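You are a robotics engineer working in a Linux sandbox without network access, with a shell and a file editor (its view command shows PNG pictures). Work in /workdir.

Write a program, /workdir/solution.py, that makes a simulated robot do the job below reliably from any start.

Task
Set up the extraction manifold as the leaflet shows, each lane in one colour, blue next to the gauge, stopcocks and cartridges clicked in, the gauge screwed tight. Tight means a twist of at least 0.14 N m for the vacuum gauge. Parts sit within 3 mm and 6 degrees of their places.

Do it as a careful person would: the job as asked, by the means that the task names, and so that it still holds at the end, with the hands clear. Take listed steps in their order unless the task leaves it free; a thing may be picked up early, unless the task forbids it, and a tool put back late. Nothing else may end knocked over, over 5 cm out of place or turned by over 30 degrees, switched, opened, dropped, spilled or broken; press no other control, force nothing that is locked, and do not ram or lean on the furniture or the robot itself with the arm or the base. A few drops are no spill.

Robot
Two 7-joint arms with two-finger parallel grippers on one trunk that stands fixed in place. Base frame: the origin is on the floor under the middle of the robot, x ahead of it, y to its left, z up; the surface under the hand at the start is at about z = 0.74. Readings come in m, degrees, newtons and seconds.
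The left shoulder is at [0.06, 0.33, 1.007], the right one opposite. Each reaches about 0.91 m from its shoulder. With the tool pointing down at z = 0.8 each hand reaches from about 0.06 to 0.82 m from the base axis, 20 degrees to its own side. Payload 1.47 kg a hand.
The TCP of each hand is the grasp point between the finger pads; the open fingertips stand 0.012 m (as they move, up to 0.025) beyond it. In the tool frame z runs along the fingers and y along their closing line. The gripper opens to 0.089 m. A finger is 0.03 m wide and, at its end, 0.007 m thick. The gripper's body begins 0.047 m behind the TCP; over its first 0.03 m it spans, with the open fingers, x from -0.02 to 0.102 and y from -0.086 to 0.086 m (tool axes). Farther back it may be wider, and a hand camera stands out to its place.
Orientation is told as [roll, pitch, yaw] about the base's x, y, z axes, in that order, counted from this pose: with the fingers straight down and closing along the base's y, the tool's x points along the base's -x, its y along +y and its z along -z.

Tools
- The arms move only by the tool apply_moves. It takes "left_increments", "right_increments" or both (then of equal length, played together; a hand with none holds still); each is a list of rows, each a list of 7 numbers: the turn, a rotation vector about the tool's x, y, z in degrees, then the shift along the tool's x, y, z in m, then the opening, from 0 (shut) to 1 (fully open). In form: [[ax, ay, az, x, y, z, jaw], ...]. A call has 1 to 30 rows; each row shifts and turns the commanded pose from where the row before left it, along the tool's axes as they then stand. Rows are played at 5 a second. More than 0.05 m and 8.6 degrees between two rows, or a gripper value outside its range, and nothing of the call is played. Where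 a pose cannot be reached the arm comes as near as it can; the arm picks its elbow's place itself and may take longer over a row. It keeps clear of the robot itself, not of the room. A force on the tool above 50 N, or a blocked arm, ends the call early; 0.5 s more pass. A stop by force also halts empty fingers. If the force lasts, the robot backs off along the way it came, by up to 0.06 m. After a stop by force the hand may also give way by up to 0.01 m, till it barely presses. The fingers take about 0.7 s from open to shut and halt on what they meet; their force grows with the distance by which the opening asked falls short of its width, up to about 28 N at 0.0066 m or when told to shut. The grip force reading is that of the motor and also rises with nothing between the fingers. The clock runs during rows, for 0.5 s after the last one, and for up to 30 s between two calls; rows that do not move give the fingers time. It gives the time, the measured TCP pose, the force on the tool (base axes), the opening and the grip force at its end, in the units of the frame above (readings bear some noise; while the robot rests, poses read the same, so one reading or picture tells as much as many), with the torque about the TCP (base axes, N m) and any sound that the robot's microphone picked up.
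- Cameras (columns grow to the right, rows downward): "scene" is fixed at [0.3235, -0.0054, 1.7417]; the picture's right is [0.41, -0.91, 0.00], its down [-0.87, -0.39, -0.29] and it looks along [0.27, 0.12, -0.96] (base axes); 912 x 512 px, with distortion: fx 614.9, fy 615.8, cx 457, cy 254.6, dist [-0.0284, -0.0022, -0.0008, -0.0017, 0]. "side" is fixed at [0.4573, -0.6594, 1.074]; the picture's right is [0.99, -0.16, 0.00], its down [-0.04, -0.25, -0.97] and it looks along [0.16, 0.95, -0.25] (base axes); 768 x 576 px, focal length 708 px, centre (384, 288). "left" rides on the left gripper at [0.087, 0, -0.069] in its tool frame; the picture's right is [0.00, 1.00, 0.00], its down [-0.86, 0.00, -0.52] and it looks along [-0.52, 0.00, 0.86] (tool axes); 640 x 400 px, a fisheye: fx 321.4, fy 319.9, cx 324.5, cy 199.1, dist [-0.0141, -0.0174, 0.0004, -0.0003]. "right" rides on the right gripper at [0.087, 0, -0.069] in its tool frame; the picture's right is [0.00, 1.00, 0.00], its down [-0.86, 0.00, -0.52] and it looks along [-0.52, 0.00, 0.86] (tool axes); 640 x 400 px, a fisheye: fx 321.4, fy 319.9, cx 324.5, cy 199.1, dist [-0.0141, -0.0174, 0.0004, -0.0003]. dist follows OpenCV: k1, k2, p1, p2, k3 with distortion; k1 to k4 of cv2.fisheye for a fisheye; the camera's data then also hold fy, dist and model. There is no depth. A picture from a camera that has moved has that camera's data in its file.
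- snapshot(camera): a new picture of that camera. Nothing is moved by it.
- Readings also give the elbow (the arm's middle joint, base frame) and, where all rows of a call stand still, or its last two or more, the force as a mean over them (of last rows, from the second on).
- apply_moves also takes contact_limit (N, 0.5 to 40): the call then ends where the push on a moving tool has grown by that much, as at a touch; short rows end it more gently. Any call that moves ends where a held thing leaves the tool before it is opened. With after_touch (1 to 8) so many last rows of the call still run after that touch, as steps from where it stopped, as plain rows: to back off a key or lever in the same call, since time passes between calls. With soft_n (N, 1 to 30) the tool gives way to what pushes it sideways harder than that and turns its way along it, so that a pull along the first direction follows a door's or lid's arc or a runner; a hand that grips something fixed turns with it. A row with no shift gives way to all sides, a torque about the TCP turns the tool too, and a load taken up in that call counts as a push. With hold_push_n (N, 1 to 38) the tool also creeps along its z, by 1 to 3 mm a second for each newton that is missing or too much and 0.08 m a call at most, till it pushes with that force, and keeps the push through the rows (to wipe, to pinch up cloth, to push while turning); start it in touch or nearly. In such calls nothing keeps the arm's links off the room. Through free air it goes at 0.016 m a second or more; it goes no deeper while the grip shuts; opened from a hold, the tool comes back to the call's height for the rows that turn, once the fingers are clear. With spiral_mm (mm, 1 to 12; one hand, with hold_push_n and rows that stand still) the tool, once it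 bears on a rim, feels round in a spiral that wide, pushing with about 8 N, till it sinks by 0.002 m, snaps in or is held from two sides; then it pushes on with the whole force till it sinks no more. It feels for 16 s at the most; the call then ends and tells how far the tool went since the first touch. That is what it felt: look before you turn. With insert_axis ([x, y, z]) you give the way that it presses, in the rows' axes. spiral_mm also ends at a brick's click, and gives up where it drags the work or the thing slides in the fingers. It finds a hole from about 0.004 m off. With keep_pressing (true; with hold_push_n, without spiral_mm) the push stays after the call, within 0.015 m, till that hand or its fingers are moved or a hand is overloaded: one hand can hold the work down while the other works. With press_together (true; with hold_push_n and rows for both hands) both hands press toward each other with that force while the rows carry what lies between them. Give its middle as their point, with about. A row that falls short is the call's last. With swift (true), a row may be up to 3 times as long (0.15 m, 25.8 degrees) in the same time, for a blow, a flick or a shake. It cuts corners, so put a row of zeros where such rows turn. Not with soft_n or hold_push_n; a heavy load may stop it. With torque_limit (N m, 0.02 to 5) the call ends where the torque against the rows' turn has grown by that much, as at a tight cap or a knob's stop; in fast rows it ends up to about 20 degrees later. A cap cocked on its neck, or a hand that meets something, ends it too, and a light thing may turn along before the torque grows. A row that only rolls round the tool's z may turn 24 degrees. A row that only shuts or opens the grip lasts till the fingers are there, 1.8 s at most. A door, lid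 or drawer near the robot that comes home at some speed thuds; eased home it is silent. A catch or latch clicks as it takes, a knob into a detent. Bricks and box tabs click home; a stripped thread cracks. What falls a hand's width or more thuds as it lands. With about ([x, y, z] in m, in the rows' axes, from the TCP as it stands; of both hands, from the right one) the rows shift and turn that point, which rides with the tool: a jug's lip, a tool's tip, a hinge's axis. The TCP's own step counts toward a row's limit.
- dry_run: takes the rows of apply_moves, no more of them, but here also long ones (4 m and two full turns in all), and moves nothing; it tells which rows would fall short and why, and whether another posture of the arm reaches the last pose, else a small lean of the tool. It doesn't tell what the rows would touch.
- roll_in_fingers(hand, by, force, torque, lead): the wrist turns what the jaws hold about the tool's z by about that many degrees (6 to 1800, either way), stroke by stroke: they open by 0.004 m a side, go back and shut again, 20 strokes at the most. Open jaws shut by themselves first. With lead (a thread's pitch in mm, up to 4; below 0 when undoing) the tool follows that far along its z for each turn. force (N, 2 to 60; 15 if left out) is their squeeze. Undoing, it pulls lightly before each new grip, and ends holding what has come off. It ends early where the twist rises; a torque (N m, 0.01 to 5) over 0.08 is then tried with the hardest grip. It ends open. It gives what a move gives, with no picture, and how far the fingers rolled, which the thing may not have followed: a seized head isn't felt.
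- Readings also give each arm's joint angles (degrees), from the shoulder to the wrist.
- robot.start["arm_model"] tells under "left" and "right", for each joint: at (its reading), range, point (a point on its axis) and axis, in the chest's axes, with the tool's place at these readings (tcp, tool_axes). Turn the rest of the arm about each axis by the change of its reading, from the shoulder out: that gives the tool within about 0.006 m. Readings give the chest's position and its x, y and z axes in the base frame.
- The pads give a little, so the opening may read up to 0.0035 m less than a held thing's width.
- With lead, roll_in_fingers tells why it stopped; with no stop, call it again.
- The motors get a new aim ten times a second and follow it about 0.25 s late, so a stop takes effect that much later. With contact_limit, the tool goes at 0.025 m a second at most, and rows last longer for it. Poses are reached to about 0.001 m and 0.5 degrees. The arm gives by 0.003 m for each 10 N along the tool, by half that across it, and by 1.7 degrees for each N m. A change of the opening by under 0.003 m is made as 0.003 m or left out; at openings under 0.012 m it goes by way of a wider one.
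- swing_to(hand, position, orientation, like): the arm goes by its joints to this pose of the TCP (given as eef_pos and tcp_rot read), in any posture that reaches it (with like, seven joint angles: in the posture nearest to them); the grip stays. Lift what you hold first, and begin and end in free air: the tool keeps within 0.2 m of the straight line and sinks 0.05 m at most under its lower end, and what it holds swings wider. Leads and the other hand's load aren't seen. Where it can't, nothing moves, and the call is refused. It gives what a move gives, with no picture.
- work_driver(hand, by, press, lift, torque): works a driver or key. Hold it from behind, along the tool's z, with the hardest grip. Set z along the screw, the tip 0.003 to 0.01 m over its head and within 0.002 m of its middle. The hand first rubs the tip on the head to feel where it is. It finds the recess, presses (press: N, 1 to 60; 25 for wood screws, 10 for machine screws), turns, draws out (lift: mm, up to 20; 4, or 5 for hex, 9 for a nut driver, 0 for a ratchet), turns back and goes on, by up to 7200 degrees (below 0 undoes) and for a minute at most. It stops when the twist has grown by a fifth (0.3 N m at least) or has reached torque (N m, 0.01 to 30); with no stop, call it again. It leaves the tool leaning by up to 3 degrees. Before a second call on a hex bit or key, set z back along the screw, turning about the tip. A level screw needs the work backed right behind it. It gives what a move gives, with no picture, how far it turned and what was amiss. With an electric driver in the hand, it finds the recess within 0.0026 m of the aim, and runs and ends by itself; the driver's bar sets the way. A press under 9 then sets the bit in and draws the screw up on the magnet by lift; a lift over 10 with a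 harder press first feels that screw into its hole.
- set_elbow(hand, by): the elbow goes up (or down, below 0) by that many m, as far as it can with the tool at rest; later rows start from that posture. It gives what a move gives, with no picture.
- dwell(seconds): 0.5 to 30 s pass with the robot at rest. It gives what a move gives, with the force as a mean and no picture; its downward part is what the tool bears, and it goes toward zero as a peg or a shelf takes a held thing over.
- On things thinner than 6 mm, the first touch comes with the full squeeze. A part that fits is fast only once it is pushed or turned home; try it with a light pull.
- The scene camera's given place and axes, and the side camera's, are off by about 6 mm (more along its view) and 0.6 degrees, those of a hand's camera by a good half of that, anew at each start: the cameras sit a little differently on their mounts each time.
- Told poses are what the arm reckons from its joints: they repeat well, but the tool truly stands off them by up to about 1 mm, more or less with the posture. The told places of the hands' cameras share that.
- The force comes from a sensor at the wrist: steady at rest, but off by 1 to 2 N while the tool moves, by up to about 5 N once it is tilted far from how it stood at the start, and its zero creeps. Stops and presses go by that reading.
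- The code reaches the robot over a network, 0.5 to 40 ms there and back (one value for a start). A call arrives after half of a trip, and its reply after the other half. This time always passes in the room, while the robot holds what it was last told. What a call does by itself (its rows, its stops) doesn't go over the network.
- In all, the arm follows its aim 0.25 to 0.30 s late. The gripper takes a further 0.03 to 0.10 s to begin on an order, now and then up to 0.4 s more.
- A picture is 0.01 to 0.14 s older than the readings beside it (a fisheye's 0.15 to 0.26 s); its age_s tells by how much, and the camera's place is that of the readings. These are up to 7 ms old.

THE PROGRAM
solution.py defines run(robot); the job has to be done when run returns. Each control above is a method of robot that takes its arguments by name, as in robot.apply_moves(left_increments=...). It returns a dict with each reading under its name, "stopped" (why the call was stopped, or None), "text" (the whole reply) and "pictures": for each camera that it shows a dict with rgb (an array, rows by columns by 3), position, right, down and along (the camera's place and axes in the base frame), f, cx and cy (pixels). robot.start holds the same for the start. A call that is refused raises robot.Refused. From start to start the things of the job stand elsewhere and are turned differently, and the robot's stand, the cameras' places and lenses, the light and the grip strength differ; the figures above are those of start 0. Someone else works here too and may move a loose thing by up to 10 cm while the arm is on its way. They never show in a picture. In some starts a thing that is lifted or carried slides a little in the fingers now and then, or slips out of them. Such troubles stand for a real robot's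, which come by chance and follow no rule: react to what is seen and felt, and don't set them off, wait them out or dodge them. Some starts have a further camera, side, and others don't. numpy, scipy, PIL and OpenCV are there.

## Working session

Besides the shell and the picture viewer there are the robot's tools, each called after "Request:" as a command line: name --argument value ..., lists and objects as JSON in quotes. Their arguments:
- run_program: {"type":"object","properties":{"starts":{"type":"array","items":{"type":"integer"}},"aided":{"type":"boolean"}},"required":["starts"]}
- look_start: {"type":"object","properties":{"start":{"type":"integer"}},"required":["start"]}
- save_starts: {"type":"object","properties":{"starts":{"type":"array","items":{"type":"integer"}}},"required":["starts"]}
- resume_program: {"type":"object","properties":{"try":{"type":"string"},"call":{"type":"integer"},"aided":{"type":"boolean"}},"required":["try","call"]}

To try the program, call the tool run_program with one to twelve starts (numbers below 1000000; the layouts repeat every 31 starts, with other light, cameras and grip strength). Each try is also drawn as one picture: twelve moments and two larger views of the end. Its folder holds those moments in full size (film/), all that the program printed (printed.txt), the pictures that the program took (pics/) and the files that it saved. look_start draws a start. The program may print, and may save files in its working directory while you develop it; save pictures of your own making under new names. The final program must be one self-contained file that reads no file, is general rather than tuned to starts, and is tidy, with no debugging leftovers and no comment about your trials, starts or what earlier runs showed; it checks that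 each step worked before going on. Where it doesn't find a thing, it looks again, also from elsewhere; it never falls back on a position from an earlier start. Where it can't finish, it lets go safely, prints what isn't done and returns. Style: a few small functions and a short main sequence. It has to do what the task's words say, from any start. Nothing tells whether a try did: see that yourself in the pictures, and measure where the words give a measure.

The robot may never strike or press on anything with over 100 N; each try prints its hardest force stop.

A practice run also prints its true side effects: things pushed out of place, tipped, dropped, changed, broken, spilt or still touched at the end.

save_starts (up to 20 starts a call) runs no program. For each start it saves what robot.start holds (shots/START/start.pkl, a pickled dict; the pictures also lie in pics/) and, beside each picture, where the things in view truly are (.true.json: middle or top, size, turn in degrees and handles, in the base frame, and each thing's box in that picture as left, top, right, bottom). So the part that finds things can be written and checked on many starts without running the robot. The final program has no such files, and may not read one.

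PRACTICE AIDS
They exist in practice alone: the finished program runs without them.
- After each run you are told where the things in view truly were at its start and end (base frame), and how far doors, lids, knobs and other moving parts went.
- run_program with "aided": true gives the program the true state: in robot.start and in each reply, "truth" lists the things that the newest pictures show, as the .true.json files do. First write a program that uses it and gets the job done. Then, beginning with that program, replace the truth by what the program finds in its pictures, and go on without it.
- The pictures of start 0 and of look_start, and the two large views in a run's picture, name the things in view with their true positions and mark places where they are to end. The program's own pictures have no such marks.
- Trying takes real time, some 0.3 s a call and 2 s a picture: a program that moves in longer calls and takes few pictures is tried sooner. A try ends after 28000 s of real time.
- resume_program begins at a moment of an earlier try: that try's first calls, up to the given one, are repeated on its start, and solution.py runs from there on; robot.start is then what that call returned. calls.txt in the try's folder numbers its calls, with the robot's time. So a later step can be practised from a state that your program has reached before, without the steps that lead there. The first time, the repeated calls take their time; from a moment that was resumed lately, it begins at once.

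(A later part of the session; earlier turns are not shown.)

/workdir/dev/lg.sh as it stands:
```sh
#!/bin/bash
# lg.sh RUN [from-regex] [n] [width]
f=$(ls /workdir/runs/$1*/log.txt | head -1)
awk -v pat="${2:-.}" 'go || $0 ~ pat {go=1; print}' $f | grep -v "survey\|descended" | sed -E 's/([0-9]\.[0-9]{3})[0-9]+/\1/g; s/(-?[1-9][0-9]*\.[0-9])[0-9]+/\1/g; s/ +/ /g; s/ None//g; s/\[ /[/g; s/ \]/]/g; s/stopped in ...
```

Request:
run_program --starts '[113,114,115,116,117,118,119,120]' --aided true

```text
start 113: the program ran to its end; ended at 772 s after 447 calls; force stops 0; side effects: none; picture: runs/037_start113/film.png
truly, at the start (base frame, m): manifold tank middle [0.414, 0.076, 0.795], turned 72.0 degrees; tube rack middle [0.736, 0.253, 0.778], turned 70.0 degrees; manifold lid middle [0.519, 0.356, 0.768], turned 91.0 degrees; red collection tube middle [0.696, -0.035, 0.78], turned 97.0 degrees; yellow collection tube middle [0.605, -0.046, 0.78], turned 97.0 degrees; green collection tube middle [0.742, -0.029, 0.78], turned 97.0 degrees; blue collection tube middle [0.651, -0.041, 0.78], turned 97.0 degrees; red stopcock middle [0.637, 0.038, 0.77], turned -83.0 degrees; red cartridge middle [0.739, -0.234, 0.748], turned -152.0 degrees; yellow stopcock middle [0.728, 0.05, 0.77], turned -83.0 degrees; yellow cartridge middle [0.739, -0.107, 0.748], turned -173.0 degrees; green stopcock middle [0.683, 0.044, 0.77], turned -83.0 degrees; green cartridge middle [0.534, -0.127, 0.748], turned -136.0 degrees; blue stopcock middle [0.591, 0.033, 0.77], turned -83.0 degrees; blue cartridge middle [0.665, -0.166, 0.748], turned 179.0 degrees; vacuum gauge middle [0.55, -0.013, 0.78], turned -83.0 degrees
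truly, at the end (base frame, m): manifold tank middle [0.414, 0.076, 0.795], turned 72.0 degrees; tube rack middle [0.408, 0.055, 0.788], turned 73.0 degrees; manifold lid middle [0.407, 0.053, 0.848], turned 72.0 degrees; red collection tube middle [0.387, -0.015, 0.788], turned -100.0 degrees; yellow collection tube middle [0.398, 0.021, 0.788], turned 34.0 degrees; green collection tube middle [0.418, 0.089, 0.788], turned -70.0 degrees; blue collection tube middle [0.43, 0.125, 0.788], turned 50.0 degrees; red stopcock middle [0.388, -0.018, 0.867], turned 70.0 degrees; red cartridge middle [0.385, -0.017, 0.91], turned -63.0 degrees; yellow stopcock middle [0.4, 0.019, 0.867], turned 73.0 degrees; yellow cartridge middle [0.396, 0.02, 0.91], turned -16.0 degrees; green stopcock middle [0.421, 0.085, 0.867], turned 70.0 degrees; green cartridge middle [0.418, 0.086, 0.91], turned -21.0 degrees; blue stopcock middle [0.433, 0.121, 0.867], turned 72.0 degrees; blue cartridge middle [0.429, 0.123, 0.91], turned -174.0 degrees; vacuum gauge middle [0.449, 0.183, 0.858], turned -94.0 degrees
The manifold is set up.

start 114: the program ran to its end; ended at 1180 s after 663 calls; force stops 0; side effects: none; picture: runs/037_start114/film.png
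truly, at the start (base frame, m): manifold tank middle [0.671, 0.173, 0.795], turned -95.0 degrees; tube rack middle [0.467, 0.066, 0.778], turned 140.0 degrees; manifold lid middle [0.721, 0.397, 0.768], turned -22.0 degrees; red collection tube middle [0.688, -0.135, 0.78], turned 90.0 degrees; yellow collection tube middle [0.596, -0.135, 0.78], turned 90.0 degrees; green collection tube middle [0.734, -0.135, 0.78], turned 90.0 degrees; blue collection tube middle [0.642, -0.135, 0.78], turned 90.0 degrees; red stopcock middle [0.638, -0.022, 0.745], turned 86.0 degrees; red cartridge middle [0.642, -0.095, 0.781], turned 90.0 degrees; yellow stopcock middle [0.751, 0.008, 0.745], turned -16.0 degrees; yellow cartridge middle [0.688, -0.095, 0.781], turned 90.0 degrees; green stopcock middle [0.693, -0.023, 0.745], turned -89.0 degrees; green cartridge middle [0.679, -0.207, 0.748], turned -160.0 degrees; blue stopcock middle [0.605, -0.022, 0.745], turned 87.0 degrees; blue cartridge middle [0.734, -0.095, 0.781], turned 90.0 degrees; vacuum gauge middle [0.546, -0.095, 0.78], turned -90.0 degrees
truly, at the end (base frame, m): manifold tank middle [0.418, -0.013, 0.795], turned -94.0 degrees; tube rack middle [0.418, 0.009, 0.788], turned -94.0 degrees; manifold lid middle [0.419, 0.011, 0.848], turned -94.0 degrees; red collection tube middle [0.422, 0.081, 0.788], turned 66.0 degrees; yellow collection tube middle [0.42, 0.043, 0.788], turned 40.0 degrees; green collection tube middle [0.416, -0.026, 0.788], turned 117.0 degrees; blue collection tube middle [0.413, -0.064, 0.788], turned 70.0 degrees; red stopcock middle [0.42, 0.084, 0.867], turned -94.0 degrees; red cartridge middle [0.424, 0.084, 0.91], turned 71.0 degrees; yellow stopcock middle [0.417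, 0.046, 0.867], turned -91.0 degrees; yellow cartridge middle [0.421, 0.046, 0.91], turned 109.0 degrees; green stopcock middle [0.413, -0.024, 0.867], turned -93.0 degrees; green cartridge middle [0.417, -0.024, 0.91], turned 128.0 degrees; blue stopcock middle [0.41, -0.062, 0.867], turned -93.0 degrees; blue cartridge middle [0.414, -0.062, 0.91], turned 110.0 degrees; vacuum gauge middle [0.411, -0.126, 0.858], turned -131.0 degrees
Trouble: the yellow stopcock slipped out of the fingers.
Trouble: the blue stopcock does not stand in its port.
The manifold is set up.

start 115: the program ran to its end; ended at 853 s after 500 calls; force stops 0; side effects: none; picture: runs/037_start115/film.png
truly, at the start (base frame, m): manifold tank middle [0.703, 0.136, 0.795], turned 89.0 degrees; tube rack middle [0.547, 0.143, 0.778], turned 64.0 degrees; manifold lid middle [0.724, 0.37, 0.768], turned -22.0 degrees; red collection tube middle [0.682, -0.125, 0.78], turned 91.0 degrees; yellow collection tube middle [0.59, -0.127, 0.78], turned 91.0 degrees; green collection tube middle [0.728, -0.124, 0.78], turned 91.0 degrees; blue collection tube middle [0.636, -0.126, 0.78], turned 91.0 degrees; red stopcock middle [0.63, -0.046, 0.77], turned -89.0 degrees; red cartridge middle [0.635, -0.086, 0.781], turned 91.0 degrees; yellow stopcock middle [0.782, -0.063, 0.745], turned -65.0 degrees; yellow cartridge middle [0.712, -0.217, 0.748], turned 157.0 degrees; green stopcock middle [0.676, -0.045, 0.77], turned -89.0 degrees; green cartridge middle [0.54, -0.181, 0.748], turned -165.0 degrees; blue stopcock middle [0.584, -0.047, 0.77], turned -89.0 degrees; blue cartridge middle [0.727, -0.084, 0.781], turned 91.0 degrees; vacuum gauge middle [0.539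, -0.088, 0.78], turned -89.0 degrees
truly, at the end (base frame, m): manifold tank middle [0.407, 0.038, 0.795], turned 89.0 degrees; tube rack middle [0.407, 0.017, 0.788], turned 89.0 degrees; manifold lid middle [0.407, 0.016, 0.848], turned 89.0 degrees; red collection tube middle [0.406, -0.056, 0.788], turned 17.0 degrees; yellow collection tube middle [0.406, -0.018, 0.788], turned 31.0 degrees; green collection tube middle [0.407, 0.052, 0.788], turned 106.0 degrees; blue collection tube middle [0.407, 0.09, 0.788], turned 75.0 degrees; red stopcock middle [0.409, -0.057, 0.867], turned 90.0 degrees; red cartridge middle [0.406, -0.056, 0.91], turned 76.0 degrees; yellow stopcock middle [0.41, -0.019, 0.867], turned 88.0 degrees; yellow cartridge middle [0.406, -0.019, 0.91], turned -32.0 degrees; green stopcock middle [0.411, 0.05, 0.867], turned 87.0 degrees; green cartridge middle [0.407, 0.051, 0.91], turned -31.0 degrees; blue stopcock middle [0.411, 0.088, 0.867], turned 86.0 degrees; blue cartridge middle [0.408, 0.089, 0.91], turned 84.0 degrees; vacuum gauge middle [0.409, 0.151, 0.858], turned -66.0 degrees
The manifold is set up.

start 116: the program ran to its end; ended at 980 s after 555 calls; force stops 0; side effects: none; picture: runs/037_start116/film.png
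truly, at the start (base frame, m): manifold tank middle [0.705, 0.155, 0.795], turned 88.0 degrees; tube rack middle [0.484, 0.101, 0.778], turned -119.0 degrees; manifold lid middle [0.514, 0.34, 0.768], turned 50.0 degrees; red collection tube middle [0.627, -0.186, 0.78], turned 70.0 degrees; yellow collection tube middle [0.541, -0.155, 0.78], turned 70.0 degrees; green collection tube middle [0.671, -0.202, 0.78], turned 70.0 degrees; blue collection tube middle [0.584, -0.171, 0.78], turned 70.0 degrees; red stopcock middle [0.647, -0.067, 0.748], turned -121.0 degrees; red cartridge middle [0.598, -0.133, 0.781], turned 70.0 degrees; yellow stopcock middle [0.727, -0.136, 0.75], turned -11.0 degrees; yellow cartridge middle [0.641, -0.148, 0.781], turned 70.0 degrees; green stopcock middle [0.679, -0.081, 0.745], turned -126.0 degrees; green cartridge middle [0.554, -0.117, 0.781], turned 70.0 degrees; blue stopcock middle [0.617, 0.003, 0.745], turned -177.0 degrees; blue cartridge middle [0.834, -0.146, 0.748], turned -81.0 degrees; vacuum gauge middle [0.507, -0.1, 0.78], turned -110.0 degrees
truly, at the end (base frame, m): manifold tank middle [0.406, 0.039, 0.795], turned 90.0 degrees; tube rack middle [0.405, 0.015, 0.788], turned 90.0 degrees; manifold lid middle [0.405, 0.017, 0.848], turned 90.0 degrees; red collection tube middle [0.405, -0.057, 0.788], turned 69.0 degrees; yellow collection tube middle [0.405, -0.02, 0.788], turned 79.0 degrees; green collection tube middle [0.405, 0.051, 0.788], turned 39.0 degrees; blue collection tube middle [0.405, 0.089, 0.788], turned 56.0 degrees; red stopcock middle [0.409, -0.056, 0.867], turned 91.0 degrees; red cartridge middle [0.406, -0.056, 0.91], turned 53.0 degrees; yellow stopcock middle [0.409, -0.018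, 0.867], turned 88.0 degrees; yellow cartridge middle [0.406, -0.017, 0.911], turned 65.0 degrees; green cartridge middle [0.406, 0.052, 0.91], turned 26.0 degrees; blue stopcock middle [0.409, 0.09, 0.867], turned 88.0 degrees; blue cartridge middle [0.406, 0.09, 0.91], turned -47.0 degrees; vacuum gauge middle [0.407, 0.152, 0.858], turned -113.0 degrees; white mailer left outer wall middle [0.338, -0.64, 0.741], turned to -0.0 degrees (shut 90.0, open 0.0)
truly, parts that move: white mailer left outer wall turns from 90 (shut) to 0 (open) degrees: -0 at the start, -0 to -0 on the way, -0 at the end
The manifold is set up.

start 117: the program ran to its end; ended at 991 s after 564 calls; force stops 0; side effects: none; picture: runs/037_start117/film.png
truly, at the start (base frame, m): manifold tank middle [0.665, 0.16, 0.795], turned 90.0 degrees; tube rack middle [0.471, 0.148, 0.778], turned 152.0 degrees; manifold lid middle [0.556, 0.376, 0.768], turned 86.0 degrees; red collection tube middle [0.688, -0.135, 0.78], turned 90.0 degrees; yellow collection tube middle [0.596, -0.135, 0.78], turned 90.0 degrees; green collection tube middle [0.734, -0.135, 0.78], turned 90.0 degrees; blue collection tube middle [0.642, -0.135, 0.78], turned 90.0 degrees; red stopcock middle [0.684, -0.028, 0.75], turned 62.0 degrees; red cartridge middle [0.642, -0.095, 0.781], turned 90.0 degrees; yellow stopcock middle [0.78, -0.084, 0.745], turned 162.0 degrees; yellow cartridge middle [0.688, -0.095, 0.781], turned 90.0 degrees; green stopcock middle [0.684, -0.055, 0.77], turned -90.0 degrees; green cartridge middle [0.596, -0.095, 0.781], turned 90.0 degrees; blue stopcock middle [0.605, 0.006, 0.745], turned 11.0 degrees; blue cartridge middle [0.763, -0.237,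 0.748], turned 85.0 degrees; vacuum gauge middle [0.546, -0.095, 0.78], turned -90.0 degrees
truly, at the end (base frame, m): manifold tank middle [0.406, 0.046, 0.795], turned 90.0 degrees; tube rack middle [0.407, 0.023, 0.788], turned 90.0 degrees; manifold lid middle [0.407, 0.024, 0.848], turned 90.0 degrees; red collection tube middle [0.406, -0.05, 0.788], turned 74.0 degrees; yellow collection tube middle [0.406, -0.011, 0.788], turned 86.0 degrees; green collection tube middle [0.406, 0.058, 0.788], turned -150.0 degrees; blue collection tube middle [0.407, 0.097, 0.788], turned 123.0 degrees; red stopcock middle [0.411, -0.049, 0.867], turned 92.0 degrees; red cartridge middle [0.407, -0.049, 0.91], turned 80.0 degrees; yellow cartridge middle [0.407, -0.011, 0.91], turned 110.0 degrees; green stopcock middle [0.41, 0.059, 0.867], turned 90.0 degrees; green cartridge middle [0.407, 0.059, 0.91], turned 75.0 degrees; blue stopcock middle [0.41, 0.097, 0.867], turned 90.0 degrees; blue cartridge middle [0.406, 0.097, 0.91], turned 157.0 degrees; vacuum gauge middle [0.406, 0.159, 0.858], turned -51.0 degrees; white mailer left outer wall middle [0.338, -0.64, 0.741], turned to -0.0 degrees (shut 90.0, open 0.0)
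truly, parts that move: white mailer left outer wall turns from 90 (shut) to 0 (open) degrees: -0 at the start, -0 to -0 on the way, -0 at the end
Trouble: the red cartridge does not hold fast.
The manifold is set up.

start 118: the program ran to its end; ended at 1202 s after 699 calls; force stops 0; side effects: none; picture: runs/037_start118/film.png
truly, at the start (base frame, m): manifold tank middle [0.67, 0.113, 0.795], turned -66.0 degrees; tube rack middle [0.428, 0.143, 0.778], turned -52.0 degrees; manifold lid middle [0.671, 0.381, 0.768], turned 57.0 degrees; red collection tube middle [0.688, -0.135, 0.78], turned 90.0 degrees; yellow collection tube middle [0.596, -0.135, 0.78], turned 90.0 degrees; green collection tube middle [0.734, -0.135, 0.78], turned 90.0 degrees; blue collection tube middle [0.642, -0.135, 0.78], turned 90.0 degrees; red stopcock middle [0.617, -0.196, 0.745], turned 72.0 degrees; red cartridge middle [0.558, -0.22, 0.748], turned 59.0 degrees; yellow stopcock middle [0.73, -0.055, 0.77], turned -90.0 degrees; yellow cartridge middle [0.688, -0.095, 0.781], turned 90.0 degrees; green stopcock middle [0.684, -0.055, 0.77], turned -90.0 degrees; green cartridge middle [0.596, -0.095, 0.781], turned 90.0 degrees; blue stopcock middle [0.592, -0.055, 0.77], turned -90.0 degrees; blue cartridge middle [0.881, -0.137, 0.748], turned -114.0 degrees; vacuum gauge middle [0.546, -0.095, 0.78], turned -90.0 degrees
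truly, at the end (base frame, m): manifold tank middle [0.445, 0.053, 0.795], turned -66.0 degrees; tube rack middle [0.436, 0.074, 0.788], turned -66.0 degrees; manifold lid middle [0.437, 0.074, 0.848], turned -66.0 degrees; red collection tube middle [0.406, 0.141, 0.788], turned -95.0 degrees; yellow collection tube middle [0.422, 0.105, 0.788], turned 100.0 degrees; green collection tube middle [0.45, 0.041, 0.788], turned 23.0 degrees; blue collection tube middle [0.465, 0.007, 0.788], turned 176.0 degrees; red stopcock middle [0.404, 0.14, 0.867], turned -67.0 degrees; red cartridge middle [0.408, 0.141, 0.91], turned -168.0 degrees; yellow stopcock middle [0.419, 0.105, 0.867], turned -65.0 degrees; yellow cartridge middle [0.423, 0.107, 0.91], turned 138.0 degrees; green stopcock middle [0.448, 0.041, 0.867], turned -63.0 degrees; green cartridge middle [0.451, 0.043, 0.91], turned 93.0 degrees; blue stopcock middle [0.463, 0.006, 0.867], turned -66.0 degrees; blue cartridge middle [0.883, -0.049, 0.748], turned -28.0 degrees; vacuum gauge middle [0.491, -0.05, 0.858], turned -103.0 degrees
Trouble: the fingers missed the blue cartridge.
Trouble: the blue cartridge could not be picked up.
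Trouble: the blue cartridge could not be picked up.
Trouble: the blue cartridge could not be picked up.
Trouble: the blue cartridge could not be picked up.
Trouble: the blue cartridge could not be picked up.
Trouble: the blue cartridge could not be picked up.
Gave up. Not fitted: the blue cartridge

start 119: the program ran to its end; ended at 1006 s after 563 calls; force stops 0; side effects: none; picture: runs/037_start119/film.png
truly, at the start (base frame, m): manifold tank middle [0.67, 0.243, 0.795], turned -78.0 degrees; tube rack middle [0.321, -0.089, 0.778], turned -67.0 degrees; manifold lid middle [0.506, 0.18, 0.768], turned 70.0 degrees; red collection tube middle [0.688, -0.235, 0.78], turned 90.0 degrees; yellow collection tube middle [0.596, -0.235, 0.78], turned 90.0 degrees; green collection tube middle [0.734, -0.235, 0.78], turned 90.0 degrees; blue collection tube middle [0.642, -0.235, 0.78], turned 90.0 degrees; red stopcock middle [0.638, -0.155, 0.77], turned -90.0 degrees; red cartridge middle [0.652, -0.301, 0.748], turned 69.0 degrees; yellow stopcock middle [0.78, -0.173, 0.745], turned -45.0 degrees; yellow cartridge middle [0.696, -0.291, 0.748], turned 29.0 degrees; green stopcock middle [0.676, -0.119, 0.745], turned 86.0 degrees; green cartridge middle [0.578, -0.344, 0.748], turned 30.0 degrees; blue stopcock middle [0.592, -0.155, 0.77], turned -90.0 degrees; blue cartridge middle [0.804, -0.266, 0.748], turned 47.0 degrees; vacuum gauge middle [0.546, -0.195, 0.78], turned -90.0 degrees
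truly, at the end (base frame, m): manifold tank middle [0.367, -0.023, 0.795], turned -77.0 degrees; tube rack middle [0.361, 0.0, 0.788], turned -77.0 degrees; manifold lid middle [0.362, -0.001, 0.848], turned -77.0 degrees; red collection tube middle [0.345, 0.072, 0.788], turned 174.0 degrees; yellow collection tube middle [0.354, 0.034, 0.788], turned 27.0 degrees; green collection tube middle [0.369, -0.034, 0.788], turned 97.0 degrees; blue collection tube middle [0.376, -0.071, 0.788], turned 103.0 degrees; red stopcock middle [0.342, 0.07, 0.867], turned -79.0 degrees; red cartridge middle [0.346, 0.071, 0.91], turned 154.0 degrees; yellow stopcock middle [0.351, 0.033, 0.867], turned -80.0 degrees; yellow cartridge middle [0.354, 0.034, 0.91], turned 155.0 degrees; green stopcock middle [0.366, -0.035, 0.867], turned -81.0 degrees; green cartridge middle [0.37, -0.035, 0.91], turned 131.0 degrees; blue stopcock middle [0.375, -0.073, 0.867], turned -72.0 degrees; blue cartridge middle [0.379, -0.072, 0.91], turned -38.0 degrees; vacuum gauge middle [0.392, -0.134, 0.858], turned -129.0 degrees
Trouble: the fingers met something on their way to the yellow stopcock.
Trouble: the fingers met something on their way to the yellow stopcock.
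The manifold is set up.

start 120: the program ran to its end; ended at 876 s after 499 calls; force stops 0; side effects: none; picture: runs/037_start120/film.png
truly, at the start (base frame, m): manifold tank middle [0.72, 0.185, 0.795], turned -92.0 degrees; tube rack middle [0.453, 0.083, 0.778], turned 23.0 degrees; manifold lid middle [0.581, 0.356, 0.768], turned 75.0 degrees; red collection tube middle [0.735, -0.127, 0.78], turned 96.0 degrees; yellow collection tube middle [0.643, -0.137, 0.78], turned 96.0 degrees; green collection tube middle [0.78, -0.122, 0.78], turned 96.0 degrees; blue collection tube middle [0.689, -0.132, 0.78], turned 96.0 degrees; red stopcock middle [0.676, -0.053, 0.77], turned -84.0 degrees; red cartridge middle [0.684, -0.093, 0.781], turned 96.0 degrees; yellow stopcock middle [0.826, 0.078, 0.745], turned -90.0 degrees; yellow cartridge middle [0.73, -0.088, 0.781], turned 96.0 degrees; green stopcock middle [0.722, -0.048, 0.77], turned -84.0 degrees; green cartridge middle [0.639, -0.098, 0.781], turned 96.0 degrees; blue stopcock middle [0.64, 0.079, 0.745], turned 2.0 degrees; blue cartridge middle [0.776, -0.083, 0.781], turned 96.0 degrees; vacuum gauge middle [0.589, -0.103, 0.78], turned -84.0 degrees
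truly, at the end (base frame, m): manifold tank middle [0.406, -0.006, 0.795], turned -91.0 degrees; tube rack middle [0.407, 0.017, 0.788], turned -91.0 degrees; manifold lid middle [0.406, 0.016, 0.848], turned -91.0 degrees; red collection tube middle [0.409, 0.09, 0.788], turned 111.0 degrees; yellow collection tube middle [0.407, 0.051, 0.788], turned 81.0 degrees; green collection tube middle [0.406, -0.018, 0.788], turned 156.0 degrees; blue collection tube middle [0.405, -0.056, 0.788], turned 111.0 degrees; red stopcock middle [0.403, 0.089, 0.867], turned -89.0 degrees; red cartridge middle [0.407, 0.089, 0.91], turned 51.0 degrees; yellow stopcock middle [0.403, 0.051, 0.867], turned -92.0 degrees; yellow cartridge middle [0.407, 0.052, 0.91], turned 111.0 degrees; green stopcock middle [0.402, -0.019, 0.867], turned -89.0 degrees; green cartridge middle [0.406, -0.018, 0.91], turned 52.0 degrees; blue stopcock middle [0.401, -0.057, 0.867], turned -94.0 degrees; blue cartridge middle [0.406, -0.056, 0.911], turned 97.0 degrees; vacuum gauge middle [0.404, -0.119, 0.858], turned -92.0 degrees
The manifold is set up.
```

```bash
cd /workdir; dev/lg.sh 037_start118 "===== the blue cartridge" 26 170; echo; dev/lg.sh 037_start114 "===== the blue stopcock" 30 175
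```

```text
 633 #369 p53 ===== blue cartridge
 633 #369 p53 awkward blue cartridge 36.3 [err [-0.2 -0.4 0.5] tilt 88]
 639 #373 p54 make room blue cartridge 35.1 35.1 9 [err [-0. 0.3 0.5] tilt 88]
 647 #376 p55 hover blue cartridge 35.1 False ((0.806), ([-0.073, 0.427, 0.]),) [err [-0.1 0.8 0.5] tilt 88]
 647 #376 p55 plan right 34.8 aside 0.059 [0.6 0.5 0.6] [0.5 0.4 -0.8]
 654 #379 p55 TROUBLE fingers missed blue cartridge 
 654 #379 p55 ===== blue cartridge
 671 #389 p57 inspect blue cartridge 0.095 0.017 0.505 0.045 [-0.022 0.452 0.] [err [-418.4 56. 163.5] tilt 89]
 673 #392 p58 inspect blue stopcock 0.995 0.014 0.893 0.010 [3.0 1.2 0.] [err [1.6 0.4 0.] yaw -0.5]
 673 #392 p58 awkward blue cartridge inf [err [1. -4. 0.5] tilt 89]
 676 #395 p59 make room blue cartridge inf inf 9 [err [-0.6 -0.5 0.5] tilt 89]
 676 #395 p59 awkward blue cartridge inf [err [-0.6 -0.5 0.5] tilt 89]
 685 #399 p60 make room blue cartridge inf inf 9 [err [-1. -0.5 0.5] tilt 89]
 685 #399 p60 awkward blue cartridge inf [err [-1. -0.5 0.5] tilt 89]
 691 #402 p61 make room blue cartridge inf inf 9 [err [-1. -0.5 0.5] tilt 89]
 691 #402 p61 awkward blue cartridge inf [err [-1. -0.5 0.5] tilt 89]
 699 #406 p62 make room blue cartridge inf inf 9 [err [-0.3 -0.3 0.5] tilt 89]
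 699 #406 p62 awkward blue cartridge inf [err [-0.3 -0.3 0.5] tilt 89]
 705 #409 p63 make room blue cartridge inf inf 9 [err [-0.3 -0.3 0.5] tilt 89]
 705 #409 p63 awkward blue cartridge inf [err [-0.3 -0.3 0.5] tilt 89]
 713 #413 p64 make room blue cartridge inf inf 9 [err [-0.8 -0.5 0.5] tilt 89]
 713 #413 p64 awkward blue cartridge inf [err [-0.8 -0.5 0.5] tilt 89]
 718 #416 p65 make room blue cartridge inf inf 9 [err [-0.8 -0.7 0.5] tilt 89]
 718 #416 p65 awkward blue cartridge inf [err [-0.8 -0.7 0.5] tilt 89]
 727 #420 p66 TROUBLE blue cartridge could not be picked up 
 727 #420 p66 ===== blue cartridge

 753 #387 p58 ===== blue stopcock
 764 #393 p59 hover blue stopcock 4.6 False ((0.714), ([-0.484, -2.2, 0.]), 80) [err [1.1 0.3 0.9]]
 764 #393 p59 plan right 4.2 direct 0.032 [1. -0. -0.] [-0. 0. -1.]
 771 #396 p59 gripped blue stopcock 0.021 0.020 0.032
 773 #397 p59 lifted 0.021 [err [0.8 0.7 -0.3]]
 779 #401 p60 measure stopcock 2 2 2 [-0.293 0.896 0.039] [err [0.7 -1.5 0.] yaw 0.3]
 787 #407 p60 lower [0.315 -0.199 7.1] TOUCH [0. -0.1 -1.1] [err [-1.4 1.3 0.2] yaw 67.4]
 788 #408 p60 lower [0.315 -0.199 7.1] TOUCH [-0.1 0.3 -1.1] [err [-1.4 1.3 0.2] yaw 67.4]
 792 #409 p60 text: ['right tool went since first touch: [0.000, -0.002, -0.007]', 'SANK']
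 792 #409 p60 lower [0.615 -3.1 0.048] SANK [-0.1 0.2 -1.5] [err [-1.2 1.4 0.3] yaw 67.5]
 805 #417 p61 inspect blue stopcock 0.508 0.007 1.0 0.012 [-0.452 0.117 0.] [err [1.8 18.7 12.] yaw -11.5]
 805 #417 p61 handle -19.8 74.2 -19.6 [err [6.3 20.6 12.] yaw 82.6]
 810 #421 p62 inspect blue stopcock 0.394 0.006 0.866 0.010 [0.616 1.1 0.] [err [7. 22.1 12.] yaw 88.7]
 810 #421 p62 TROUBLE blue stopcock does not stand in its port 
 810 #421 p62 ===== blue stopcock
 825 #430 p64 inspect blue stopcock 0.414 0.006 0.949 0.011 [-3.4 -1.5 0.] [err [6.7 21.8 12.] yaw 89.0]
 825 #430 p64 awkward blue stopcock inf [err [-29.4 -13.2 -108.5]]
 831 #434 p65 make room blue stopcock 30.1 30.1 9 [err [0.6 0.9 0.9]]
 841 #438 p66 hover blue stopcock 30.1 False
 853 #446 p68 search [0.382 -0.1 0.746]
 859 #451 p69 search [0.65 -0.08 0.762] blue cartridge 0.71
 862 #454 p70 search [0.51 0.06 0.762]
 864 #457 p71 search [0.65 0.06 0.762]
 867 #460 p72 search [0.65 -0.22 0.762] blue cartridge 0.78
 872 #463 p73 search [0.51 -0.08 0.762] blue stopcock 0.85 [err [0.4 -0.6 0.9]]
 872 #463 p73 make room blue stopcock 30.0 30.0 9 [err [0.4 -0.6 0.9]]
 879 #466 p74 hover blue stopcock 30.0 False ((0.708), ([-0.224, 0.421, 0.]), 280) [err [0.2 -0.2 0.9]]
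 879 #466 p74 plan right 29.6 aside 0.032 [0.2 1. -0.] [-0. -0. -1.]
 885 #469 p74 gripped blue stopcock 0.021 0.020 0.032
 887 #470 p74 lifted 0.021 [err [-0.1 -0.2 0.2]]
```

```bash
cd /workdir; dev/lg.sh 037_start117 "===== the red cartridge" 24 175; echo; dev/lg.sh 037_start119 "===== the yellow stopcock" 50 165 | grep -v "lifted\|measure\|lower\|inspect"
```

```text
 868 #481 p69 ===== red cartridge
 872 #484 p70 hover red cartridge 0.743 False ((0.783), ([-0.267, 0.091, 0.]),) [err [0.3 0.8 0.]]
 872 #484 p70 plan right 0.300 direct 0.031 [1. -0. -0.] [-0. 0. -1.]
 877 #487 p70 gripped red cartridge 0.019 0.019 0.031
 879 #488 p70 lifted 0.017 [err [-0.2 -0.6 -0.7] tilt 2]
 884 #493 p71 measure cartridge 1 1 1 [-0.375 0.761 0.] [err [1.6 3.1 0.] yaw 0.5]
 892 #499 p71 lower [-0.159 -0.107 5.2] TOUCH [0.6 0.6 1.] [err [-0.8 0. -0.3] tilt 2]
 894 #500 p71 lower [0.441 0.193 5.1] TOUCH [0.9 1.4 1.5] [err [0.9 1.4 -1.4] tilt 1]
 894 #500 p71 lower [0.441 0.193 5.1] TOUCH [0.9 1.4 1.5] [err [0.9 1.4 -1.4] tilt 1]
 898 #503 p71 lower [-0.409 -0.392 4.6] TOUCH [0.6 1. 0.8] [err [1.4 1.8 -0.8] tilt 2]
 899 #504 p71 lower [1.1 0.408 4.0] TOUCH [0.1 1.5 1.8] [err [2.1 2.7 -1.4] tilt 5]
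 902 #505 p71 press [0.408 -0.048 0.96] [-2.3 -1.3 19.] 
 907 #506 p71 press [0.408 -0.046 0.952] [-7.3 -4.1 32.7] 
 907 #506 p71 TROUBLE red cartridge does not hold fast 
 907 #506 p71 ===== red cartridge
 919 #512 p71 put down [0.198 0.513 -1.5] [err [-0.8 2.7 -9.] tilt 4]
 932 #522 p73 inspect red cartridge 0.096 0.016 0.665 0.057 [-6.0 2.9 0.] [err [-224.5 45.1 141.5] tilt 88]
 934 #525 p74 inspect red stopcock 0.939 0.008 0.741 0.006 [4.9 4.0 0.] [err [2.8 1.2 0.] yaw -1.9]
 945 #532 p76 search [0.615 -0.09 0.771] red cartridge 0.69 [err [1.7 1.4 0.5] tilt 88]
 948 #535 p77 hover red cartridge 0.925 False ((0.647), ([0.031, -1.2, 0.]),) [err [1.9 0.3 0.5] tilt 88]
 948 #535 p77 plan right 0.388 direct 0.031 [0.8 -0.6 -0.] [-0. 0. -1.]
 954 #538 p77 gripped red cartridge 0.014 0.019 0.031
 956 #539 p77 lifted 0.014 [err [1.2 0.3 0.5] tilt 88]
 960 #544 p78 measure cartridge 1 1 1 [4.0 -1.5 -0.] [err [1.2 2.6 -0.] yaw 0.3]

 558 #275 p44 ===== yellow stopcock
 558 #275 p44 awkward yellow stopcock 38.9 [err [0.4 -1.2 0.9]]
 564 #279 p45 make room yellow stopcock 35.3 35.3 8 [err [0.2 -0.8 0.9]]
 570 #282 p46 hover yellow stopcock 35.3 False ((0.947), ([-0.044, 0.135, 0.]), 80) [err [0.2 -0.6 0.9]]
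 570 #282 p46 plan right 35.2 aside 0.037 [1. 0.2 0.2] [0.2 0. -1.]
 576 #284 p46 TROUBLE fingers met something on their way to yellow stopcock 
 576 #284 p46 ===== yellow stopcock
 590 #293 p48 awkward yellow stopcock 38.9 [err [-1.7 7.6 1.5]]
 596 #297 p49 make room yellow stopcock 35.5 35.5 9 [err [0. -0.7 0.9]]
 602 #300 p50 hover yellow stopcock 35.5 False ((0.937), ([0.134, -0.136, 0.]), 80) [err [0.2 -0.8 0.9]]
 602 #300 p50 plan right 35.3 aside 0.039 [1. -0. 0.2] [0.2 -0. -1.]
 608 #302 p50 TROUBLE fingers met something on their way to yellow stopcock 
 608 #302 p50 ===== yellow stopcock
 622 #311 p52 awkward yellow stopcock 38.5 [err [-1.7 7.6 1.5]]
 626 #314 p53 make room yellow stopcock 36.7 36.7 9 [err [0.3 -1.1 0.9]]
 633 #317 p54 hover yellow stopcock 36.7 False ((0.950), ([-0.315, 0.538, 0.]), 80) [err [0.1 -0.4 0.9]]
 633 #317 p54 plan right 36.6 aside 0.039 [0.9 -0. 0.3] [0.3 -0. -0.9]
 641 #320 p54 gripped yellow stopcock 0.013 0.013 0.039
 651 #324 p54 put down [0.32 -0.92 -0.3] [err [1.5 -3.7 0.9] tilt 91]
 657 #329 p55 hover yellow stopcock 2.8 False ((0.924), ([-4.1, 3.4, 0.]), 80) [err [1. -0.1 0.9]]
 657 #329 p55 plan right 3.1 direct 0.032 [-0.7 0.7 -0.] [0. -0. -1.]
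 660 #332 p56 hover yellow stopcock 3.1 False ((0.943), ([-0.154, -0.324, 0.]), 80) [err [0.9 -0.4 0.9]]
 660 #332 p56 plan right 2.5 direct 0.032 [-0.7 0.7 -0.] [0. -0. -1.]
 667 #335 p56 gripped yellow stopcock 0.021 0.020 0.032
 693 #353 p58 handle 165.0 157.2 165.1 [err [0.8 0.7 -1.] yaw -2.0]
 699 #357 p58 turn 0 112.7 0.013 [err [0.8 0.7 -1.] yaw -2.0]
 707 #363 p59 handle 270.0 277.6 -89.9 [err [0.1 -0.2 -1.] yaw 0.4]
 713 #367 p59 turn 0 -7.6 0.013 [err [0.1 -0.2 -1.] yaw 1.4 tilt 2]
 717 #369 p59 press [0.354 0.034 0.89] [-7.2 -6.2 18.7] heard: snap
 722 #374 p60 FITTED yellow stopcock [err [-1.3 -0.3 0.] yaw 2.7]
 722 #374 p60 ===== blue stopcock
 727 #377 p61 hover blue stopcock 0.474 False ((0.795), ([-2.3, -4.0, 0.]), (179.2)) [err [1.5 -0.9 0.5] yaw -0.8]
 727 #377 p61 plan right 0.281 direct 0.025 [-1. 0.3 -0.] [0. -0. -1.]
 732 #380 p61 gripped blue stopcock 0.013 0.013 0.025
 748 #394 p63 handle 269.1 267.3 -90.8 [err [-0.3 0.3 -1.] yaw -2.1]
 753 #398 p63 turn 0 2.6 0.013 [err [-0.3 0.3 -1.] yaw -5.1 tilt 2]
 757 #400 p63 press [0.378 -0.073 0.89] [-7.5 -4.1 19.2] heard: snap
```

```bash
cd /workdir; wc -l src/*.py; ls dev; ls runs 2>/dev/null | tail -5; ls
```

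```text
  179 src/a_models.py
  179 src/b_vision.py
  148 src/c_find.py
  157 src/d_arm.py
  185 src/e_plan.py
  243 src/f_bench.py
  515 src/g_task.py
 1606 total
a1.py
a10.py
a11.py
a12.py
a2.py
a3.py
a4.py
a5.py
a6.py
a7.py
a8.py
a9.py
base0.py
base1.py
build.py
cal0.py
cal_left0.npy
cal_right0.npy
calhover.pkl
colstat.py
curves.pkl
e1.py
e2.py
e3.py
e4.py
e5.py
e6.py
e7.py
e8.py
ed.py
fake.py
g1.py
g2.py
g3.py
g4.py
geo.py
h1.py
h10.py
h2.py
h3.py
h4.py
h5.py
h6.py
h7.py
h8.py
h9.py
handles.pkl
hard.pkl
i1.py
i2.py
i3.py
i4.py
ik2.py
ik3.py
inspects.pkl
intray.pkl
intray2.pkl
k1.py
kin.py
lg.sh
lying.pkl
m1.py
m2.py
m3.py
meas.py
meas2.py
meas3.py
measures.pkl
mont.py
mounts008.pkl
mounts2.pkl
onlid.pkl
onlid2.pkl
pics.py
r1.py
r2.py
r3.py
replay.py
rt.py
show.py
state012.py
swings.pkl
t1.py
t2.py
t3.py
tab.py
tp.py
u1.py
u10.py
u11.py
u12.py
u13.py
u14.py
u15.py
u16.py
u2.py
u3.py
u4.py
u5.py
u6.py
u7.py
u8.py
u9.py
v1.py
v10.py
v11.py
v12.py
v13.py
v2.py
v3.py
v4.py
v5.py
v6.py
v7.py
v8.py
v9.py
vt.py
w1.py
w10.py
w11.py
w12.py
w2.py
w3.py
w4.py
w5.py
w6.py
w7.py
w8.py
w9.py
x_drop.py
x_gauge.py
x_nudge.py
x_tray.py
y1.py
y10.py
y11.py
y12.py
y13.py
y14.py
y2.py
y3.py
y4.py
y5.py
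y6.py
y7.py
y8.py
y9.py
z_log.py
037_start116
037_start117
037_start118
037_start119
037_start120
backup
dev
pics
runs
shots
solution.py
src
start0
view
```

```bash
cd /workdir; cat src/e_plan.py
```

```text
# ---------------------------------------------------------------- planning

Plan = namedtuple('Plan', 'tool width gap cost')  # where the hand grips, what width it meets, how wide it opens
REGRASP = 25  # the cost of putting a part down to grip it anew


class Relief:
    """The heights of all that stands on the bench."""
    CELL, SIZE = 1.5 * MM, (600, 860)

    def __init__(self, backdrop, things):
        heights = np.zeros_like(backdrop)
        solids = [points for thing in things for _, points in moved(thing.pose, thing.solids)]
        for points in sorted(solids, key=lambda points: points[:, 2].max()):
            hull = cv2.convexHull(np.int32((points[:, :2] - CORNER) / self.CELL * 16))
            cv2.fillConvexPoly(heights, hull, points[:, 2].max(), cv2.LINE_8, 4)
        self.grown = {0: np.maximum(heights, backdrop)}

    def above(self, points, margin=0):
        """How far points lie over the relief, once that is widened by a margin (mm)."""
        if margin not in self.grown:
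            disc = cv2.getStructuringElement(cv2.MORPH_ELLIPSE, (2 * round(margin * MM / self.CELL) + 1,) * 2)
            self.grown[margin] = cv2.dilate(self.grown[0], disc)
        col, row = (np.clip((points[..., k] - CORNER[k]) / self.CELL + 0.5, 0, self.SIZE[k] - 1).astype(int) for k in (0, 1))
        return points[..., 2] - self.grown[margin][row, col]

    def clearance(self, poses, points, margin):
        """For each pose, the least height over the relief of the points that ride with it."""
        batches = np.array_split(poses, len(poses) // 200 + 1)
        return np.hstack([self.above(points @ T[:, :3, :3].transpose(0, 2, 1) + T[:, None, :3, 3], margin).min(1) for T in batches])

    def lifted(self, tools, points, least=0.0):
        """The tool poses, raised until the points are well clear, also of any small part that was overlooked."""
        lowest = (tools[:, 2, :3] @ points.T).min(1) + tools[:, 2, 3]
        return shift(z=np.maximum(0.02 - self.clearance(tools, points, 12), TABLE + 0.08 - lowest).clip(least) / MM) @ tools

    def hides(self, point, tools):
        """Whether something stands between a point and the hand's camera."""
        eyes = (tools @ CAMERA)[:, None, :3, 3]
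        return self.above(point + np.linspace(0.05, 0.6, 20)[:, None] * (eyes - point)).min(1) < 0


def aimed(point, heading, tilt=0):
    """A tool at a point, fingers down, its camera toward the heading; a tilt raises the camera's side."""
    return pose(point) @ turn('z', np.add(heading, 180)) @ DOWN @ turn('y', tilt)


def grid(*axes):
    return [a.ravel() for a in np.meshgrid(*axes)]


def effort(arm, tools, gaps, relief):
    """How awkward it is to come down to each tool pose; infinite if out of reach, or if the hand would touch."""
    cost, gaps = np.full(len(tools), np.inf), np.broadcast_to(np.round(gaps, 3), len(tools))
    level = np.abs(tools[:, 2, 1]) < 0.1
    if level.any():
        cost[level] = (posture(arm.side, tools[level])[1] + posture(arm.side, shift(z=90) @ tools[level])[1]) / 2
    for gap in set(gaps[np.isfinite(cost)]):
        for margin, penalty in ((1.5, np.inf), (3, 2), (6, 1)):
            these = np.isfinite(cost) & (gaps == gap)
            cost[these] += np.where(relief.clearance(tools[these], hand_points(gap), margin) < MM, penalty, 0)
    return cost


def detour(arm, tools, then=None):
    """A cost for the way that the joints have to go, and for postures like those that led to trouble."""
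    joints = posture(arm.side, tools)[0]
    cost = np.abs(joints - (arm.read('joint angles') if then is None else then)).max(-1) / 90
    return cost + sum(6 * (np.abs(joints - shunned).max(-1) < 30) for shunned in arm.shunned)


def legs(side, start, end):
    """The stops into which a swing by the joints is cut so that each leg is short and keeps near its straight line."""
    way = forward(side, np.linspace(start, end, 21))[:, :3, 3]
    astray, sag = norm(way - np.linspace(way[0], way[-1], 21), axis=-1).max(), way[[0, -1], 2].min() - way[:, 2].min()
    if astray < 0.12 and sag < 0.03 and np.abs(end - start).max() < 100:
        return [end]
    return legs(side, start, (start + end) / 2) + legs(side, (start + end) / 2, end)


def travel(arm, goal, relief):
    """Swings the arm to a pose in free air, by a way that clears the relief."""
    start, ((end,), (strain,)) = arm.read('joint angles'), posture(arm.side, goal[None])
    if np.isinf(strain):
        raise Trouble(f'a place is out of the {arm.name} arm\'s reach')
    for lift, lead in itertools.product((0, 3, 6, 10, 15, 22, 30), (0.5, 0.2, 0)):
        stops = [start + share * (end - start) - [0, lift, 0, 0, 0, 0, 0] for share in sorted({lead, 1 - lead}) if lift]
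        pairs = list(itertools.pairwise([start, *stops, end]))
        way = forward(arm.side, np.vstack([np.linspace(a, b, 40) for a, b in pairs]))
        clearance = relief.clearance(way, arm.points, 8)
        if clearance.min() > min(0.012, clearance[0] - MM):
            *stops, _ = [stop for a, b in pairs for stop in legs(arm.side, a, b)]
            arm.shunned.append(end)
            for stop in stops:
                arm.swing(stop, forward(arm.side, stop[None])[0])
            arm.swing(end, goal)
            return arm.shunned.pop()
    arm.shunned.append(end)
    raise Trouble(f'the {arm.name} arm finds no free way')


def rise(arm, relief):
    """Draws the hand straight up until it and its load are clear."""
    arm.move(relief.lifted(arm.tool[None], arm.points, 0.02)[0], step=0.015)


def hold_point(thing):
    """The point of a thing that the pads centre on, and how far they reach below it."""
    kind = KINDS[thing.kind]
    if thing.kind == 'gauge' and not thing.upright:
        return thing.at(kind.waist), 9 * MM
    if thing.lying:
        return thing.at(kind.waist), (kind.width / 2 - 2 * (thing.middle[2] > TRAY_TOP)) * MM
    return thing.at(kind.top - 8), 8 * MM


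def grasps(thing, exact):
    """Ways to grip a thing from above; the exact ones leave no doubt about how it then sits in the fingers."""
    point, below = hold_point(thing)
    gripped = thing.solids[-1:] if thing.kind in PLATES else thing.solids
    body = np.vstack([points for _, points in moved(thing.pose, gripped)])
    along = bearing(thing.pose[:3, 2]) if thing.lying else bearing(thing.pose[:3, 0]) + (thing.twist or 0)
    for angle, tilt, slide in itertools.product(range(0, 360, 15), (-15, *range(-30, 61, 10)), (0, -5, 5, -10, 10)):
        skew = abs(wrap(2 * angle)) / 2
        cost, true = abs(tilt) / 10 + abs(slide) / 4, True
        if thing.lying:
            true = skew == 0 and abs(tilt) <= {'stopcock': 0, 'cartridge': 20, 'gauge': 30, 'tube': 60}[thing.kind] and not slide
            cost += 4 if skew == 90 else skew / 10 + 10 * (skew > 45) + 3 * (thing.kind == 'stopcock' and tilt != 0)
        elif thing.kind == 'stopcock':
            true, cost = skew <= 15, cost + (0 if skew <= 15 else skew / 10)
        elif thing.kind in PLATES:
            cost += (90 - skew) / 15 + 3 * abs(slide)
        elif thing.kind == 'gauge':
            true = not (tilt or slide)
        across = turn('z', along + angle)[:3, 1]
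        span = (body - point) @ across
        sin, cos = np.sin(np.radians(abs(tilt))), np.cos(np.radians(tilt))
        x = slide * MM - np.sign(tilt) * max(0.015 - below / (2 * sin + 1e-9), 0)
        depth = (below - (0.015 + np.sign(tilt) * x) * sin) / cos
        if abs(x) < 0.012 and depth > 0 and (true or not exact) and np.isfinite(cost):
            width = KINDS[thing.kind].width * MM if thing.lying and 0 < skew < 90 else np.ptp(span)  # the grip turns it straight
            middle = point + across * (span.min() + span.max()) / 2
            tool = aimed(middle, along + angle, tilt) @ pose([-x, 0, depth - fingertip(width)])
            yield Plan(tool, width, min(np.ptp(span) + 0.012, OPEN), cost)
            yield Plan(tool, width, min(np.ptp(span) + 0.006, OPEN), cost + 1.5)


def choose_grasp(arm, thing, goals, relief, exact):
    """The easiest grasp with which the arm can also put the thing at one of its goals."""
    tools, widths, gaps, costs = map(np.array, zip(*grasps(thing, exact)))
    costs += effort(arm, tools, gaps, relief) + detour(arm, tools) + 3 * relief.hides(thing.middle, shift(z=70) @ tools)
    for tool in arm.missed:
        costs += 15 * (apart(tools[:, :3, 3], tool[:3, 3]) < 6 * MM) * (np.abs(tools[:, :3, 1] @ tool[:3, 1]) > 0.98)
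    plan = Plan(None, None, None, np.inf)
    for k in np.argsort(costs)[:120]:
        if costs[k] >= plan.cost:
            break
        closing = np.arange(widths[k], gaps[k], 0.008).round(3)
        if all(relief.clearance(tools[k:k + 1], hand_points(gap), 0) > 0 for gap in closing):
            total = costs[k] + placing(arm, inv(tools[k]) @ thing.pose, widths[k], goals, relief)[1]
            plan = min(plan, Plan(tools[k], widths[k], gaps[k], total), key=lambda option: option.cost)
    return plan


def placing(arm, held, width, goals, relief):
    """The easiest tool pose with which a held thing is at one of its goals (poses and costs), and its cost."""
    poses, costs = goals
    tools = poses @ inv(held)
    costs = costs + effort(arm, tools, width + RELEASE, relief) + detour(arm, tools) / 2
    return tools[np.argmin(costs)], costs.min()


def free_spot(relief, arms, near, radius):
    """A free place on the bench, with room for the hand, in easy reach of the arms, above all of the first."""
    x, y = grid(np.arange(0.34, 0.75, 0.015), np.arange(-0.45, 0.58, 0.015))
    spots = np.stack([x, y, np.full_like(x, TABLE)], -1)
    cost = apart(spots, near)
    for weight, height, reach in ((10, 0, radius), (1, 55, 115)):
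        disc = np.vstack([rod(None, height, height, r)[1][:24] for r in np.arange(reach, 0, -12)])
        cost += weight * (relief.clearance(pose(spots), disc, 9) < 0)
    for weight, arm in zip((3, 1.5), arms):
        cost += weight * np.maximum(np.abs(apart(spots, shoulder(arm.side)) - 0.53) - 0.1, 0)
    return spots[np.argmin(cost)]
```

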